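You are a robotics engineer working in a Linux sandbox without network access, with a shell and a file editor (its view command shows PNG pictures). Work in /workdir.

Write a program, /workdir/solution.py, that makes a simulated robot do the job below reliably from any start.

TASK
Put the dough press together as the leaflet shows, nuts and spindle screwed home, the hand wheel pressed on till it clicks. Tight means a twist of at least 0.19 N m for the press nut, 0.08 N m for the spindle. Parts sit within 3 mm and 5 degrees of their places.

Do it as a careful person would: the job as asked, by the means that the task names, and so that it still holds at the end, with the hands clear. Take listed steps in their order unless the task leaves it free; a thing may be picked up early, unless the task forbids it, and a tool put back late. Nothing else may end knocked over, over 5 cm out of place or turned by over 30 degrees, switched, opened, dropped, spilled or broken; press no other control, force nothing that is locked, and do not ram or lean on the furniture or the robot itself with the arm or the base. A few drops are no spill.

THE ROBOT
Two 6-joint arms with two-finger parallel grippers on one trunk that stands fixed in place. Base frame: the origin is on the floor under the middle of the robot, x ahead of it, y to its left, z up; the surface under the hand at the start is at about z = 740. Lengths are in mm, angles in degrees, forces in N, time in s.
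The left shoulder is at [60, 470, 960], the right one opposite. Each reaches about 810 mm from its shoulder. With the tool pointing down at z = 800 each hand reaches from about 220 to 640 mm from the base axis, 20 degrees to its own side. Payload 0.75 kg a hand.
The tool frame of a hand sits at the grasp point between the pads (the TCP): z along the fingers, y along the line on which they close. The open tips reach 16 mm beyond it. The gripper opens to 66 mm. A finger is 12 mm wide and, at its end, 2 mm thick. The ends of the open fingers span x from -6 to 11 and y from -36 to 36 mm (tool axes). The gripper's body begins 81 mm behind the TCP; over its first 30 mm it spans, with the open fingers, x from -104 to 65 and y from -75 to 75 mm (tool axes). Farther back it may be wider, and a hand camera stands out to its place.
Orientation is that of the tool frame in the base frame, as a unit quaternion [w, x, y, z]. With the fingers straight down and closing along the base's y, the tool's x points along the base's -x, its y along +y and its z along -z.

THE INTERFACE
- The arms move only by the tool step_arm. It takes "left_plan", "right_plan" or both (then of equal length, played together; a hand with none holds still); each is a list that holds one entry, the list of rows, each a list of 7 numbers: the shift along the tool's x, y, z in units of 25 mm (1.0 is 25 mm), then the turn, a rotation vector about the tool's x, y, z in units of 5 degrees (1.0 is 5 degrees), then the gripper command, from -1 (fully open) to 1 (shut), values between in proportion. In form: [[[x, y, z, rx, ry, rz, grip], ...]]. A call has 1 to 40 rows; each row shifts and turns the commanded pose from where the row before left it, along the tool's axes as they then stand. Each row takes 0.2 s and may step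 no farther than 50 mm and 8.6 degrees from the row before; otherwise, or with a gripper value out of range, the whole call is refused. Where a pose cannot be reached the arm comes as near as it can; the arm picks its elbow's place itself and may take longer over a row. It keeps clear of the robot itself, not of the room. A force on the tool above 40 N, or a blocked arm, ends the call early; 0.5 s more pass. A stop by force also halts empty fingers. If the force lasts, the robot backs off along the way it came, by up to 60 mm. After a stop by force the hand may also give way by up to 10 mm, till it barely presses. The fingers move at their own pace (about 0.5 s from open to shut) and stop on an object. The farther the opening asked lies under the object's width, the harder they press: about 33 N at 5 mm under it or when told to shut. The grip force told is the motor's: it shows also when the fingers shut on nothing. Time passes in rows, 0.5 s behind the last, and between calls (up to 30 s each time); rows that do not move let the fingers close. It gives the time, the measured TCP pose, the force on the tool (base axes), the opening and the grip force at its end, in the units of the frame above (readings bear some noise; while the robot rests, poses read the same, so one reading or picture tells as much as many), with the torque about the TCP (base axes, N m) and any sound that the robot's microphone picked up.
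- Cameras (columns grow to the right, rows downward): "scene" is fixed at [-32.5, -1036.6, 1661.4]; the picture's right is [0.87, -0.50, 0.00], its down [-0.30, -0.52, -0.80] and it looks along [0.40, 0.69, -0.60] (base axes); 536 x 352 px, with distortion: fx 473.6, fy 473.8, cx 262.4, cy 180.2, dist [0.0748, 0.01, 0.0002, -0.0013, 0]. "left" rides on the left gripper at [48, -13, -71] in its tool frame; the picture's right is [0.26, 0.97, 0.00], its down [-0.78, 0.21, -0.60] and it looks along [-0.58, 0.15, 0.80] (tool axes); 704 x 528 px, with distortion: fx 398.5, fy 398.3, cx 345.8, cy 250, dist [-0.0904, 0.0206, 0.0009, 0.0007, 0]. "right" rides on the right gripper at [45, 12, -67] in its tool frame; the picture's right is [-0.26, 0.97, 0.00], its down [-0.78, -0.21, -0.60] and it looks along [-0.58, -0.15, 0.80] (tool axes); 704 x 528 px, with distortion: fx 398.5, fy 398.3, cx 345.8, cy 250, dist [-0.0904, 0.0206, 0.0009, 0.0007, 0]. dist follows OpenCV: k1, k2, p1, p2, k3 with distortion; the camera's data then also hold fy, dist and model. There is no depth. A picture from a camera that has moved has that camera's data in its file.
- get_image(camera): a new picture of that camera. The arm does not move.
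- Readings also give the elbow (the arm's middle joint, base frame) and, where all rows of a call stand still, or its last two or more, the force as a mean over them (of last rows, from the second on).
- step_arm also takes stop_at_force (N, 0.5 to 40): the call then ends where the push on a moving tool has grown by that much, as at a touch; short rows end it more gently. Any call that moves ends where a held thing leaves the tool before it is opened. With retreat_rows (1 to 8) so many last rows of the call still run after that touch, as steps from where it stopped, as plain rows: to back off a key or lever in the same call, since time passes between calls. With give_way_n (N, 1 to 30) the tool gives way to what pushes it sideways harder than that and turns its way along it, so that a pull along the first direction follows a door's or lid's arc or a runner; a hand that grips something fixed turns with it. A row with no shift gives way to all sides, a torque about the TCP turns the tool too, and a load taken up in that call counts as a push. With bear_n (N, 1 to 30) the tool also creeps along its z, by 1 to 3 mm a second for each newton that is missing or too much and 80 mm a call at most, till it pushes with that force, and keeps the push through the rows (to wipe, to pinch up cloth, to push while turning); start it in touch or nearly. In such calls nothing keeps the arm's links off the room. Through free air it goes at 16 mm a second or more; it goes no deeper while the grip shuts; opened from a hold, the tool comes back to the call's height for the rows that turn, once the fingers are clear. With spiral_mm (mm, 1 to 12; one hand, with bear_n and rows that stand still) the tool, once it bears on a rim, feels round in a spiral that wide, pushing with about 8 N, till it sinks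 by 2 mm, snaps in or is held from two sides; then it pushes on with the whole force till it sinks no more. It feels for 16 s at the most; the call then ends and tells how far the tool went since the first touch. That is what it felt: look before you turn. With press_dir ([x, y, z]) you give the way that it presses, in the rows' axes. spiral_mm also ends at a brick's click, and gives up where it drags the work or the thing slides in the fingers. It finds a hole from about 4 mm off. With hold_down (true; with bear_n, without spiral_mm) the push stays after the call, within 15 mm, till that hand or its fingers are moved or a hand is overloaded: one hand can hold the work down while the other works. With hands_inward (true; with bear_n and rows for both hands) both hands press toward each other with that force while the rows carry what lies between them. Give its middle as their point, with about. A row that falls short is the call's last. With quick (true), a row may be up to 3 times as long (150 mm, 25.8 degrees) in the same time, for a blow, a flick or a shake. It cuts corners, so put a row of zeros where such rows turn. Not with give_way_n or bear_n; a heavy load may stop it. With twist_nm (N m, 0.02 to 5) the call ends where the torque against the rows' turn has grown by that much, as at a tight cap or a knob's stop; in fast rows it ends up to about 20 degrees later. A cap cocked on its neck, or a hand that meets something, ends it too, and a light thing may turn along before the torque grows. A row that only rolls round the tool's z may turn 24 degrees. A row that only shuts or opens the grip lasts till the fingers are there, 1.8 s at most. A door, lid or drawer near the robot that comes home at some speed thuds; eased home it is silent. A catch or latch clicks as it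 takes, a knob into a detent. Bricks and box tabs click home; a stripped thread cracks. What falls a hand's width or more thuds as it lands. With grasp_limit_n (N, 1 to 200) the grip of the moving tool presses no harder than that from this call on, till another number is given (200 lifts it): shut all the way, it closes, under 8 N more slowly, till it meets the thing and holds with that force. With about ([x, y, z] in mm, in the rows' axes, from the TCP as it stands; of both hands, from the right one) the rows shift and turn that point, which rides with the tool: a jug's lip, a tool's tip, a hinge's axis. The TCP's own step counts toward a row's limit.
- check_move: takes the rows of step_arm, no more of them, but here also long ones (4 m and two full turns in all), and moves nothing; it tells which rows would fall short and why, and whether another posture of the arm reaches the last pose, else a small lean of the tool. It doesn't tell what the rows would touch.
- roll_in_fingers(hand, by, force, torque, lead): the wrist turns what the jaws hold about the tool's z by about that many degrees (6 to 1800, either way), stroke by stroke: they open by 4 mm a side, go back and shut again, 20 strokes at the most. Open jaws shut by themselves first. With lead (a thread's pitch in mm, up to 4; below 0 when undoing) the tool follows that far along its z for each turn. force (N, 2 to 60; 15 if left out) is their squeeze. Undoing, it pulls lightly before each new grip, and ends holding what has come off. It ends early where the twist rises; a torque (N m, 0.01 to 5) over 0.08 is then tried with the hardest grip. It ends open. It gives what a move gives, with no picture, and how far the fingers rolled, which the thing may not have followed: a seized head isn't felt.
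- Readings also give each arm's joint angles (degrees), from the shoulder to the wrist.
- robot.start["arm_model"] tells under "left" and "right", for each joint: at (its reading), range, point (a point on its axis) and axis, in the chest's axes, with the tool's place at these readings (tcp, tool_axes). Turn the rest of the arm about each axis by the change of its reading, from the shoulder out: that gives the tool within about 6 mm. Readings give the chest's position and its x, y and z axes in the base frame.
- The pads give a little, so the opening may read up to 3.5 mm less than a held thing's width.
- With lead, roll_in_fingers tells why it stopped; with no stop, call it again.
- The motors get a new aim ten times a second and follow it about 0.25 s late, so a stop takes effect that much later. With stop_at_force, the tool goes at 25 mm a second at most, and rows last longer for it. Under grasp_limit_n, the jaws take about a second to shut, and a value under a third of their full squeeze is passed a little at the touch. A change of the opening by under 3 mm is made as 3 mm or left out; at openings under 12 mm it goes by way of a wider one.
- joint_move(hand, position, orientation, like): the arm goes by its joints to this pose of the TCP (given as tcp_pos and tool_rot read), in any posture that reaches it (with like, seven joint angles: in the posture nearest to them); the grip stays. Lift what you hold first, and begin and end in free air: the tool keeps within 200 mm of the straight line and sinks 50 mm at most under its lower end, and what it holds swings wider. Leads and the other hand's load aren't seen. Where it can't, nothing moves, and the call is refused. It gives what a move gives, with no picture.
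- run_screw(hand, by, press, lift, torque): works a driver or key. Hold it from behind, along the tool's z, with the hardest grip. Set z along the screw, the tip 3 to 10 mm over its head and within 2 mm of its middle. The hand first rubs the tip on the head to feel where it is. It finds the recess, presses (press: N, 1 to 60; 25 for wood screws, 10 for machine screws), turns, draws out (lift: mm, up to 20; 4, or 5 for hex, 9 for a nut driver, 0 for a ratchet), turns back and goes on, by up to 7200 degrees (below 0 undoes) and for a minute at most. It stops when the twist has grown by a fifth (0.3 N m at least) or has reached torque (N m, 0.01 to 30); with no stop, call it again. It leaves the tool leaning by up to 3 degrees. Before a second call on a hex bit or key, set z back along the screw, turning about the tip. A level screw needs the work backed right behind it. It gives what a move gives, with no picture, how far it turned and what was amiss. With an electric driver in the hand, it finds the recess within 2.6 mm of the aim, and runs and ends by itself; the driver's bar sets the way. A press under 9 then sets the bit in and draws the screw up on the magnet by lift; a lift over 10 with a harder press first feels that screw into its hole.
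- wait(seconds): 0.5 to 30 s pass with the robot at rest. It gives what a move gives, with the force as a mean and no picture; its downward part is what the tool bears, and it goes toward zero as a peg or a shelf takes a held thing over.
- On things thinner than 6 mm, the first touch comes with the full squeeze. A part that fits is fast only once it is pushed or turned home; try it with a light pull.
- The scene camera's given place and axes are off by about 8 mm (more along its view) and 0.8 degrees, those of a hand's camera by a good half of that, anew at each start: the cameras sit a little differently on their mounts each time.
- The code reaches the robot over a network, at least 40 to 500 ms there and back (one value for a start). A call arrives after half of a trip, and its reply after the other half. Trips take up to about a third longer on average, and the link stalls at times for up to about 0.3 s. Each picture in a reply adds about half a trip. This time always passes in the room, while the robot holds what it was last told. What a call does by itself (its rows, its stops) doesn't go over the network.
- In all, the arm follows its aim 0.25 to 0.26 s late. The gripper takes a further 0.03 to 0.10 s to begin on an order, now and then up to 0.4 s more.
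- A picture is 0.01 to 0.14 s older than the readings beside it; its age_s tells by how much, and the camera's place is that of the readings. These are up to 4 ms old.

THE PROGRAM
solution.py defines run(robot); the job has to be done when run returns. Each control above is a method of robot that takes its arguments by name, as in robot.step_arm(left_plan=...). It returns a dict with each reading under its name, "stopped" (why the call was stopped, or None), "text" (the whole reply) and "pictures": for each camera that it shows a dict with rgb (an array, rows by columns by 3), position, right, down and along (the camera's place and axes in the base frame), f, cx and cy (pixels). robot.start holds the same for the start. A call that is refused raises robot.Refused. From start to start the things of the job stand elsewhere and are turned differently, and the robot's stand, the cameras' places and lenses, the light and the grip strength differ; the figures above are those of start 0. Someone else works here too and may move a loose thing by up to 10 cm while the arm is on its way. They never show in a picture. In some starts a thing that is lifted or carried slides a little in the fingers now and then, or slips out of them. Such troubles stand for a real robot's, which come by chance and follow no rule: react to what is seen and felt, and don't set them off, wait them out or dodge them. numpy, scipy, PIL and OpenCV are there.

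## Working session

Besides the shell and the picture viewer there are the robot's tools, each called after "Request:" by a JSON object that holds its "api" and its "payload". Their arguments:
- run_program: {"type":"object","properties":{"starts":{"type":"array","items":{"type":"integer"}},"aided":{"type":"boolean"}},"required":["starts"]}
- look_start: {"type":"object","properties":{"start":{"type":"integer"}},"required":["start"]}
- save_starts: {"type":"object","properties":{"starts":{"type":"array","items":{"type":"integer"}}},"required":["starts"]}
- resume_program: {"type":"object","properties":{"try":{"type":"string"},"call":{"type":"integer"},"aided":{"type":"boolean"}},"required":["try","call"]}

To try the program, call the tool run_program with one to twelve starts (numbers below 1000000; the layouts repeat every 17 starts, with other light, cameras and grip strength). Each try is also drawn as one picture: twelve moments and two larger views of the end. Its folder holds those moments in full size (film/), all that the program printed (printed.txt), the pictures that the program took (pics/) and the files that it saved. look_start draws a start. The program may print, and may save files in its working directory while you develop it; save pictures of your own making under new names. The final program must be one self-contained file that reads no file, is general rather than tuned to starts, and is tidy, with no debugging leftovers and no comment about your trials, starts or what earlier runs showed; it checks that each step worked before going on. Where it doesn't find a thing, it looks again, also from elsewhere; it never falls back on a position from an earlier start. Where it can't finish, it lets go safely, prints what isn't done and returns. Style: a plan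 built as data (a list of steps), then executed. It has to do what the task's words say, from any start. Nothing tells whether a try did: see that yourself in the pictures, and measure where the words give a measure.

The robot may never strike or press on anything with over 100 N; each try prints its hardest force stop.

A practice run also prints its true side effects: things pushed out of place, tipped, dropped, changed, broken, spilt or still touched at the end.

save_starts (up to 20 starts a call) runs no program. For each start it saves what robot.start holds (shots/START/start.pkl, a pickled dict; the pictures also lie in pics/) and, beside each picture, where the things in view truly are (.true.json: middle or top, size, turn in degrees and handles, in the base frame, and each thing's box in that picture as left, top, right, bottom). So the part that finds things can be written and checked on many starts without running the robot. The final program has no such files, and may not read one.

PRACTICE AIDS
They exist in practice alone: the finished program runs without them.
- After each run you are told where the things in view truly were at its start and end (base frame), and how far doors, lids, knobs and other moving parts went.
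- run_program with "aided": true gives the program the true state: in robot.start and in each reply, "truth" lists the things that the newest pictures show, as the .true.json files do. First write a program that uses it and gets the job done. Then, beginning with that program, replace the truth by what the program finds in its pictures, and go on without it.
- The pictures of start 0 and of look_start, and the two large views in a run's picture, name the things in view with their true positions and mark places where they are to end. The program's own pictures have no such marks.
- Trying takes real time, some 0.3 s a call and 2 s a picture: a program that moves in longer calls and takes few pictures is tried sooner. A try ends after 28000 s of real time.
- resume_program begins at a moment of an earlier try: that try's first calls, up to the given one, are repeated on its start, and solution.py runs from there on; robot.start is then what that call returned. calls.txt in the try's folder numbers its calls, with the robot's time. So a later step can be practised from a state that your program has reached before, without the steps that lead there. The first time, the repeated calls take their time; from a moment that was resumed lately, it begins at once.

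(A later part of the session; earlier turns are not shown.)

Request:
{"api": "run_program", "payload": {"starts": [34,35,36,37,38,39], "aided": true}}

```text
start 34: the program ran to its end; ended at 1385 s after 666 calls; force stops 2, the hardest at 40 N; side effects: none; picture: runs/017_start34/film.png
truly, at the start (base frame, mm): press stand middle [506.0, -119.0, 823.0], turned -80.0 degrees; ribbon die middle [588.0, 91.0, 752.0], turned 26.0 degrees; noodle die middle [490.0, 117.0, 752.0], turned 48.0 degrees; press barrel middle [580.0, 191.0, 773.0], turned -80.0 degrees; piston middle [527.0, 284.0, 776.0], turned 67.0 degrees; yoke middle [628.0, -446.0, 754.0], turned 92.0 degrees; press nut middle [439.0, -369.0, 751.0], turned 23.0 degrees; press nut middle [450.0, -246.0, 747.0], turned -75.0 degrees; spindle middle [541.0, -306.0, 754.0], turned 165.0 degrees; hand wheel middle [542.0, -478.0, 752.0], turned -48.0 degrees; yoke tray middle [520.0, -402.0, 752.0], turned -88.0 degrees; barrel tray middle [521.0, 186.0, 747.0], turned -92.0 degrees; teal t-shirt middle [466.0, 445.0, 775.0], its own corners (two of the hem, then the upper outer ends) [[532.0, 441.0, 741.0], [474.0, 440.0, 741.0], [432.0, 539.0, 741.0], [521.0, 367.0, 746.0]], the middle of its top edge [379.0, 446.0, 748.0], 19% lying open
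truly, at the end (base frame, mm): press stand middle [323.0, -34.0, 823.0], turned -23.0 degrees; ribbon die middle [307.0, -73.0, 762.0], turned 93.0 degrees; noodle die middle [335.0, -7.0, 803.0], turned 100.0 degrees; press barrel middle [335.0, -7.0, 835.0], turned -58.0 degrees; piston middle [334.0, -6.0, 843.0], turned 27.0 degrees; yoke middle [335.0, -6.0, 892.0], turned 157.0 degrees; press nut middle [380.0, -26.0, 901.0], turned -56.0 degrees; hand wheel middle [542.0, -478.0, 752.0], turned -48.0 degrees; teal t-shirt middle [466.0, 445.0, 775.0], its own corners (two of the hem, then the upper outer ends) [[532.0, 441.0, 741.0], [474.0, 440.0, 741.0], [432.0, 539.0, 741.0], [521.0, 367.0, 746.0]], the middle of its top edge [379.0, 446.0, 748.0], 19% lying open; yoke tray middle [520.0, -402.0, 752.0], turned -88.0 degrees; barrel tray middle [521.0, 186.0, 747.0], turned -92.0 degrees; blue tea towel middle [490.0, -727.0, 761.0], its own corners [[480.0, -672.0, 741.0], [561.0, -821.0, 741.0], [509.0, -817.0, 757.0], [394.0, -617.0, 741.0]], 23% lying open; pink t-shirt middle [685.0, 454.0, 774.0], its own corners (two of the hem, then the upper outer ends) [[705.0, 500.0, 741.0], [701.0, 434.0, 741.0], [711.0, 365.0, 741.0], [649.0, 525.0, 741.0]], the middle of its top edge [693.0, 416.0, 796.0], 18% lying open
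Trying to screw the second nut home: the second nut slipped out of the fingers
Trying to screw the spindle home: the fingers do not hold the spindle
Trying to screw the spindle home: the spindle is not at its place
Trying to screw the spindle home: no hand can get at the spindle
Trying to screw the spindle home: no hand can get at the spindle
Not done: screw the spindle home; press the hand wheel on

start 35: the program ran to its end; ended at 848 s after 464 calls; force stops 0; side effects: none; picture: runs/017_start35/film.png
truly, at the start (base frame, mm): press stand middle [557.0, -123.0, 823.0], turned -170.0 degrees; ribbon die middle [484.0, 176.0, 752.0], turned -179.0 degrees; noodle die middle [455.0, 79.0, 752.0], turned 140.0 degrees; press barrel middle [576.0, 197.0, 773.0], turned -31.0 degrees; piston middle [480.0, 242.0, 776.0], turned 71.0 degrees; yoke middle [629.0, -451.0, 754.0], turned 165.0 degrees; press nut middle [488.0, -371.0, 751.0], turned 66.0 degrees; press nut middle [482.0, -244.0, 747.0], turned 178.0 degrees; spindle middle [572.0, -387.0, 754.0], turned -128.0 degrees; hand wheel middle [489.0, -462.0, 752.0], turned -163.0 degrees; barrel tray middle [555.0, 157.0, 747.0], turned -90.0 degrees; yoke tray middle [560.0, -385.0, 752.0], turned -91.0 degrees
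truly, at the end (base frame, mm): press stand middle [308.0, -30.0, 823.0], turned 95.0 degrees; ribbon die middle [350.0, -27.0, 762.0], turned -159.0 degrees; noodle die middle [278.0, -34.0, 803.0], turned 115.0 degrees; press barrel middle [278.0, -34.0, 835.0], turned -71.0 degrees; piston middle [278.0, -34.0, 843.0], turned 31.0 degrees; yoke middle [279.0, -32.0, 892.0], turned -85.0 degrees; press nut middle [406.0, -284.0, 753.0], turned -161.0 degrees; press nut middle [273.0, 17.0, 901.0], turned -47.0 degrees; spindle middle [569.0, -386.0, 754.0], turned 177.0 degrees; hand wheel middle [489.0, -464.0, 752.0], turned -163.0 degrees; teal t-shirt middle [516.0, 445.0, 775.0], its own corners (two of the hem, then the upper outer ends) [[582.0, 441.0, 741.0], [524.0, 440.0, 741.0], [482.0, 539.0, 741.0], [571.0, 367.0, 746.0]], the middle of its top edge [429.0, 446.0, 748.0], 19% lying open; yoke tray middle [560.0, -387.0, 752.0], turned -91.0 degrees
Trying to lay the ribbon die in its ring: the ribbon die does not go in
Trying to screw the second nut home: the second nut is not at its place
Trying to screw the second nut home: no hand can get at the second nut
Trying to screw the second nut home: no hand can get at the second nut
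Trying to screw the second nut home: no hand can get at the second nut
Not done: screw the second nut home; screw the spindle home; press the hand wheel on

start 36: the program ran to its end; ended at 1206 s after 544 calls; force stops 0; side effects: none; picture: runs/017_start36/film.png
truly, at the start (base frame, mm): press stand middle [490.0, -42.0, 823.0], turned -115.0 degrees; ribbon die middle [441.0, 245.0, 752.0], turned 154.0 degrees; noodle die middle [447.0, 161.0, 752.0], turned -69.0 degrees; press barrel middle [537.0, 315.0, 773.0], turned 99.0 degrees; piston middle [448.0, 320.0, 776.0], turned -99.0 degrees; yoke middle [644.0, -286.0, 754.0], turned -101.0 degrees; press nut middle [431.0, -275.0, 751.0], turned -120.0 degrees; press nut middle [441.0, -352.0, 751.0], turned 1.0 degrees; spindle middle [479.0, -405.0, 754.0], turned 114.0 degrees; hand wheel middle [541.0, -372.0, 752.0], turned -150.0 degrees; yoke tray middle [539.0, -320.0, 752.0], turned -87.0 degrees; barrel tray middle [546.0, 219.0, 747.0], turned -92.0 degrees
truly, at the end (base frame, mm): press stand middle [328.0, -11.0, 823.0], turned 126.0 degrees; ribbon die middle [363.0, 13.0, 762.0], turned -170.0 degrees; noodle die middle [304.0, -29.0, 803.0], turned -61.0 degrees; press barrel middle [305.0, -29.0, 835.0], turned 59.0 degrees; piston middle [305.0, -29.0, 843.0], turned -147.0 degrees; yoke middle [304.0, -27.0, 892.0], turned -54.0 degrees; press nut middle [275.0, 12.0, 901.0], turned 115.0 degrees; press nut middle [333.0, -69.0, 901.0], turned 18.0 degrees; spindle middle [304.0, -27.0, 903.0], turned 156.0 degrees; hand wheel middle [304.0, -27.0, 926.0], turned -117.0 degrees; teal t-shirt middle [516.0, 495.0, 775.0], its own corners (two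 of the hem, then the upper outer ends) [[582.0, 491.0, 741.0], [524.0, 490.0, 741.0], [482.0, 589.0, 741.0], [571.0, 417.0, 746.0]], the middle of its top edge [429.0, 496.0, 748.0], 19% lying open; yoke tray middle [539.0, -320.0, 752.0], turned -87.0 degrees; barrel tray middle [546.0, 219.0, 747.0], turned -92.0 degrees; blue tea towel middle [540.0, -677.0, 761.0], its own corners [[530.0, -622.0, 741.0], [611.0, -771.0, 741.0], [559.0, -767.0, 757.0], [444.0, -567.0, 741.0]], 23% lying open; orange dish cloth middle [285.0, -771.0, 752.0], its own corners [[243.0, -752.0, 741.0], [205.0, -794.0, 740.0], [378.0, -869.0, 741.0], [359.0, -694.0, 741.0]], 46% lying open
The press is put together.

start 37: the program ran to its end; ended at 718 s after 335 calls; force stops 0; side effects: none; picture: runs/017_start37/film.png
truly, at the start (base frame, mm): press stand middle [591.0, -8.0, 823.0], turned -129.0 degrees; ribbon die middle [463.0, 281.0, 752.0], turned -132.0 degrees; noodle die middle [473.0, 200.0, 752.0], turned -178.0 degrees; press barrel middle [542.0, 173.0, 773.0], turned -1.0 degrees; piston middle [670.0, 205.0, 776.0], turned -177.0 degrees; yoke middle [629.0, -268.0, 754.0], turned -124.0 degrees; press nut middle [467.0, -291.0, 751.0], turned 180.0 degrees; press nut middle [303.0, -198.0, 747.0], turned -73.0 degrees; spindle middle [530.0, -247.0, 754.0], turned 126.0 degrees; hand wheel middle [503.0, -368.0, 752.0], turned -135.0 degrees; barrel tray middle [560.0, 260.0, 747.0], turned -88.0 degrees; yoke tray middle [560.0, -290.0, 752.0], turned -90.0 degrees
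truly, at the end (base frame, mm): press stand middle [351.0, 8.0, 823.0], turned 144.0 degrees; ribbon die middle [376.0, 41.0, 762.0], turned 132.0 degrees; noodle die middle [333.0, -17.0, 803.0], turned -154.0 degrees; press barrel middle [333.0, -17.0, 835.0], turned -37.0 degrees; piston middle [356.0, 19.0, 773.0], turned -121.0 degrees; yoke middle [629.0, -268.0, 754.0], turned -124.0 degrees; press nut middle [467.0, -291.0, 751.0], turned 180.0 degrees; press nut middle [303.0, -198.0, 747.0], turned -73.0 degrees; spindle middle [530.0, -247.0, 754.0], turned 126.0 degrees; hand wheel middle [503.0, -368.0, 752.0], turned -135.0 degrees; teal t-shirt middle [515.0, 547.0, 773.0], its own corners (two of the hem, then the upper outer ends) [[582.0, 541.0, 741.0], [524.0, 540.0, 741.0], [481.0, 639.0, 741.0], [571.0, 467.0, 746.0]], the middle of its top edge [429.0, 546.0, 748.0], 19% lying open; blue tea towel middle [540.0, -627.0, 761.0], its own corners [[530.0, -572.0, 741.0], [611.0, -721.0, 741.0], [559.0, -717.0, 757.0], [444.0, -517.0, 741.0]], 23% lying open; yoke tray middle [560.0, -290.0, 752.0], turned -90.0 degrees; orange dish cloth middle [285.0, -721.0, 752.0], its own corners [[243.0, -702.0, 741.0], [205.0, -744.0, 740.0], [378.0, -819.0, 741.0], [359.0, -644.0, 741.0]], 46% lying open; barrel tray middle [560.0, 260.0, 747.0], turned -88.0 degrees
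Trying to put the piston in the barrel: the piston slipped out of the fingers
Trying to put the piston in the barrel: no hand can get at the piston
Trying to put the piston in the barrel: no hand can get at the piston
Trying to put the piston in the barrel: no hand can get at the piston
Not done: put the piston in the barrel; put the yoke on the studs; screw the first nut home; screw the second nut home; screw the spindle home; press the hand wheel on

start 38: the program ran to its end; ended at 992 s after 461 calls; force stops 0; side effects: pr nut1 on the floor; picture: runs/017_start38/film.png
truly, at the start (base frame, mm): press stand middle [511.0, -8.0, 823.0], turned -15.0 degrees; ribbon die middle [499.0, 382.0, 752.0], turned 41.0 degrees; noodle die middle [505.0, 223.0, 752.0], turned -23.0 degrees; press barrel middle [581.0, 363.0, 773.0], turned -107.0 degrees; piston middle [653.0, 230.0, 776.0], turned 73.0 degrees; yoke middle [668.0, -264.0, 754.0], turned -104.0 degrees; press nut middle [370.0, -221.0, 747.0], turned -29.0 degrees; press nut middle [480.0, -209.0, 751.0], turned 21.0 degrees; spindle middle [592.0, -266.0, 754.0], turned -35.0 degrees; hand wheel middle [493.0, -356.0, 752.0], turned 98.0 degrees; yoke tray middle [570.0, -279.0, 752.0], turned -88.0 degrees; barrel tray middle [553.0, 287.0, 747.0], turned -90.0 degrees
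truly, at the end (base frame, mm): press stand middle [313.0, -49.0, 823.0], turned 64.0 degrees; ribbon die middle [350.0, -68.0, 762.0], turned 86.0 degrees; noodle die middle [286.0, -36.0, 803.0], turned -75.0 degrees; press barrel middle [286.0, -37.0, 835.0], turned -178.0 degrees; piston middle [286.0, -37.0, 843.0], turned 32.0 degrees; yoke middle [286.0, -35.0, 892.0], turned -116.0 degrees; press nut middle [308.0, 9.0, 901.0], turned -29.0 degrees; spindle middle [591.0, -268.0, 754.0], turned -91.0 degrees; hand wheel middle [493.0, -356.0, 752.0], turned 98.0 degrees; teal t-shirt middle [516.0, 545.0, 775.0], its own corners (two of the hem, then the upper outer ends) [[582.0, 541.0, 741.0], [524.0, 540.0, 741.0], [482.0, 639.0, 741.0], [571.0, 467.0, 746.0]], the middle of its top edge [429.0, 546.0, 748.0], 19% lying open; barrel tray middle [553.0, 287.0, 747.0], turned -90.0 degrees; blue tea towel middle [540.0, -627.0, 761.0], its own corners [[530.0, -572.0, 741.0], [611.0, -721.0, 741.0], [559.0, -717.0, 757.0], [444.0, -517.0, 741.0]], 23% lying open; orange dish cloth middle [285.0, -721.0, 752.0], its own corners [[243.0, -702.0, 741.0], [205.0, -744.0, 740.0], [378.0, -819.0, 741.0], [359.0, -644.0, 741.0]], 46% lying open; yoke tray middle [570.0, -279.0, 752.0], turned -88.0 degrees
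Trying to screw the second nut home: the second nut slipped out of the fingers
Trying to screw the second nut home: the second nut is not at its place
Trying to screw the second nut home: the second nut is nowhere to be seen
Trying to screw the second nut home: the second nut is nowhere to be seen
Not done: screw the second nut home; screw the spindle home; press the hand wheel on

start 39: the program ran to its end; ended at 1215 s after 602 calls; force stops 0; side effects: none; picture: runs/017_start39/film.png
truly, at the start (base frame, mm): press stand middle [521.0, -73.0, 823.0], turned 84.0 degrees; ribbon die middle [396.0, 276.0, 752.0], turned -12.0 degrees; noodle die middle [457.0, 144.0, 752.0], turned 31.0 degrees; press barrel middle [536.0, 306.0, 773.0], turned 70.0 degrees; piston middle [585.0, 207.0, 776.0], turned 109.0 degrees; yoke middle [602.0, -358.0, 754.0], turned 74.0 degrees; press nut middle [311.0, -209.0, 747.0], turned 116.0 degrees; press nut middle [417.0, -366.0, 751.0], turned 0.0 degrees; spindle middle [458.0, -237.0, 754.0], turned -149.0 degrees; hand wheel middle [513.0, -360.0, 752.0], turned 62.0 degrees; barrel tray middle [494.0, 222.0, 747.0], turned -86.0 degrees; yoke tray middle [510.0, -340.0, 752.0], turned -90.0 degrees
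truly, at the end (base frame, mm): press stand middle [359.0, -21.0, 823.0], turned 114.0 degrees; ribbon die middle [398.0, -4.0, 762.0], turned 7.0 degrees; noodle die middle [333.0, -34.0, 803.0], turned 43.0 degrees; press barrel middle [333.0, -33.0, 835.0], turned 34.0 degrees; piston middle [333.0, -34.0, 843.0], turned 73.0 degrees; yoke middle [332.0, -32.0, 892.0], turned 115.0 degrees; press nut middle [353.0, -79.0, 901.0], turned -48.0 degrees; press nut middle [312.0, 12.0, 901.0], turned -77.0 degrees; spindle middle [253.0, -187.0, 750.0], turned -25.0 degrees; hand wheel middle [513.0, -360.0, 752.0], turned 62.0 degrees; teal t-shirt middle [466.0, 495.0, 775.0], its own corners (two of the hem, then the upper outer ends) [[532.0, 491.0, 741.0], [474.0, 490.0, 741.0], [432.0, 589.0, 741.0], [521.0, 417.0, 746.0]], the middle of its top edge [379.0, 496.0, 748.0], 19% lying open; yoke tray middle [510.0, -340.0, 752.0], turned -90.0 degrees; barrel tray middle [494.0, 222.0, 747.0], turned -86.0 degrees; blue tea towel middle [490.0, -677.0, 761.0], its own corners [[480.0, -622.0, 741.0], [561.0, -771.0, 741.0], [509.0, -767.0, 757.0], [394.0, -567.0, 741.0]], 23% lying open; orange dish cloth middle [235.0, -771.0, 752.0], its own corners [[193.0, -752.0, 741.0], [155.0, -794.0, 740.0], [328.0, -869.0, 741.0], [309.0, -694.0, 741.0]], 46% lying open
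Trying to screw the second nut home: the second nut slipped out of the fingers
Trying to screw the spindle home: the spindle is not at its place
Trying to screw the spindle home: no hand can get at the spindle
Trying to screw the spindle home: no hand can get at the spindle
Trying to screw the spindle home: no hand can get at the spindle
Not done: screw the spindle home; press the hand wheel on
```

```bash
cd /workdir; wc -l src/*; ls runs | tail -20
```

```text
  152 src/10_math.py
  233 src/20_shapes.py
  194 src/30_view.py
  205 src/40_arm.py
  116 src/50_gauge.py
   87 src/55_things.py
  192 src/60_bench.py
   46 src/65_grips.py
   65 src/70_setup.py
  146 src/75_carry.py
  156 src/80_stand.py
  238 src/85_seat.py
   60 src/90_plan.py
 1890 total
010_start29
010_start30
010_start31
010_start32
010_start33
011_start0
011_start7
012_start3
013_start3
014_start14
014_start2
014_start7
015_start14
016_start14
017_start34
017_start35
017_start36
017_start37
017_start38
017_start39
```

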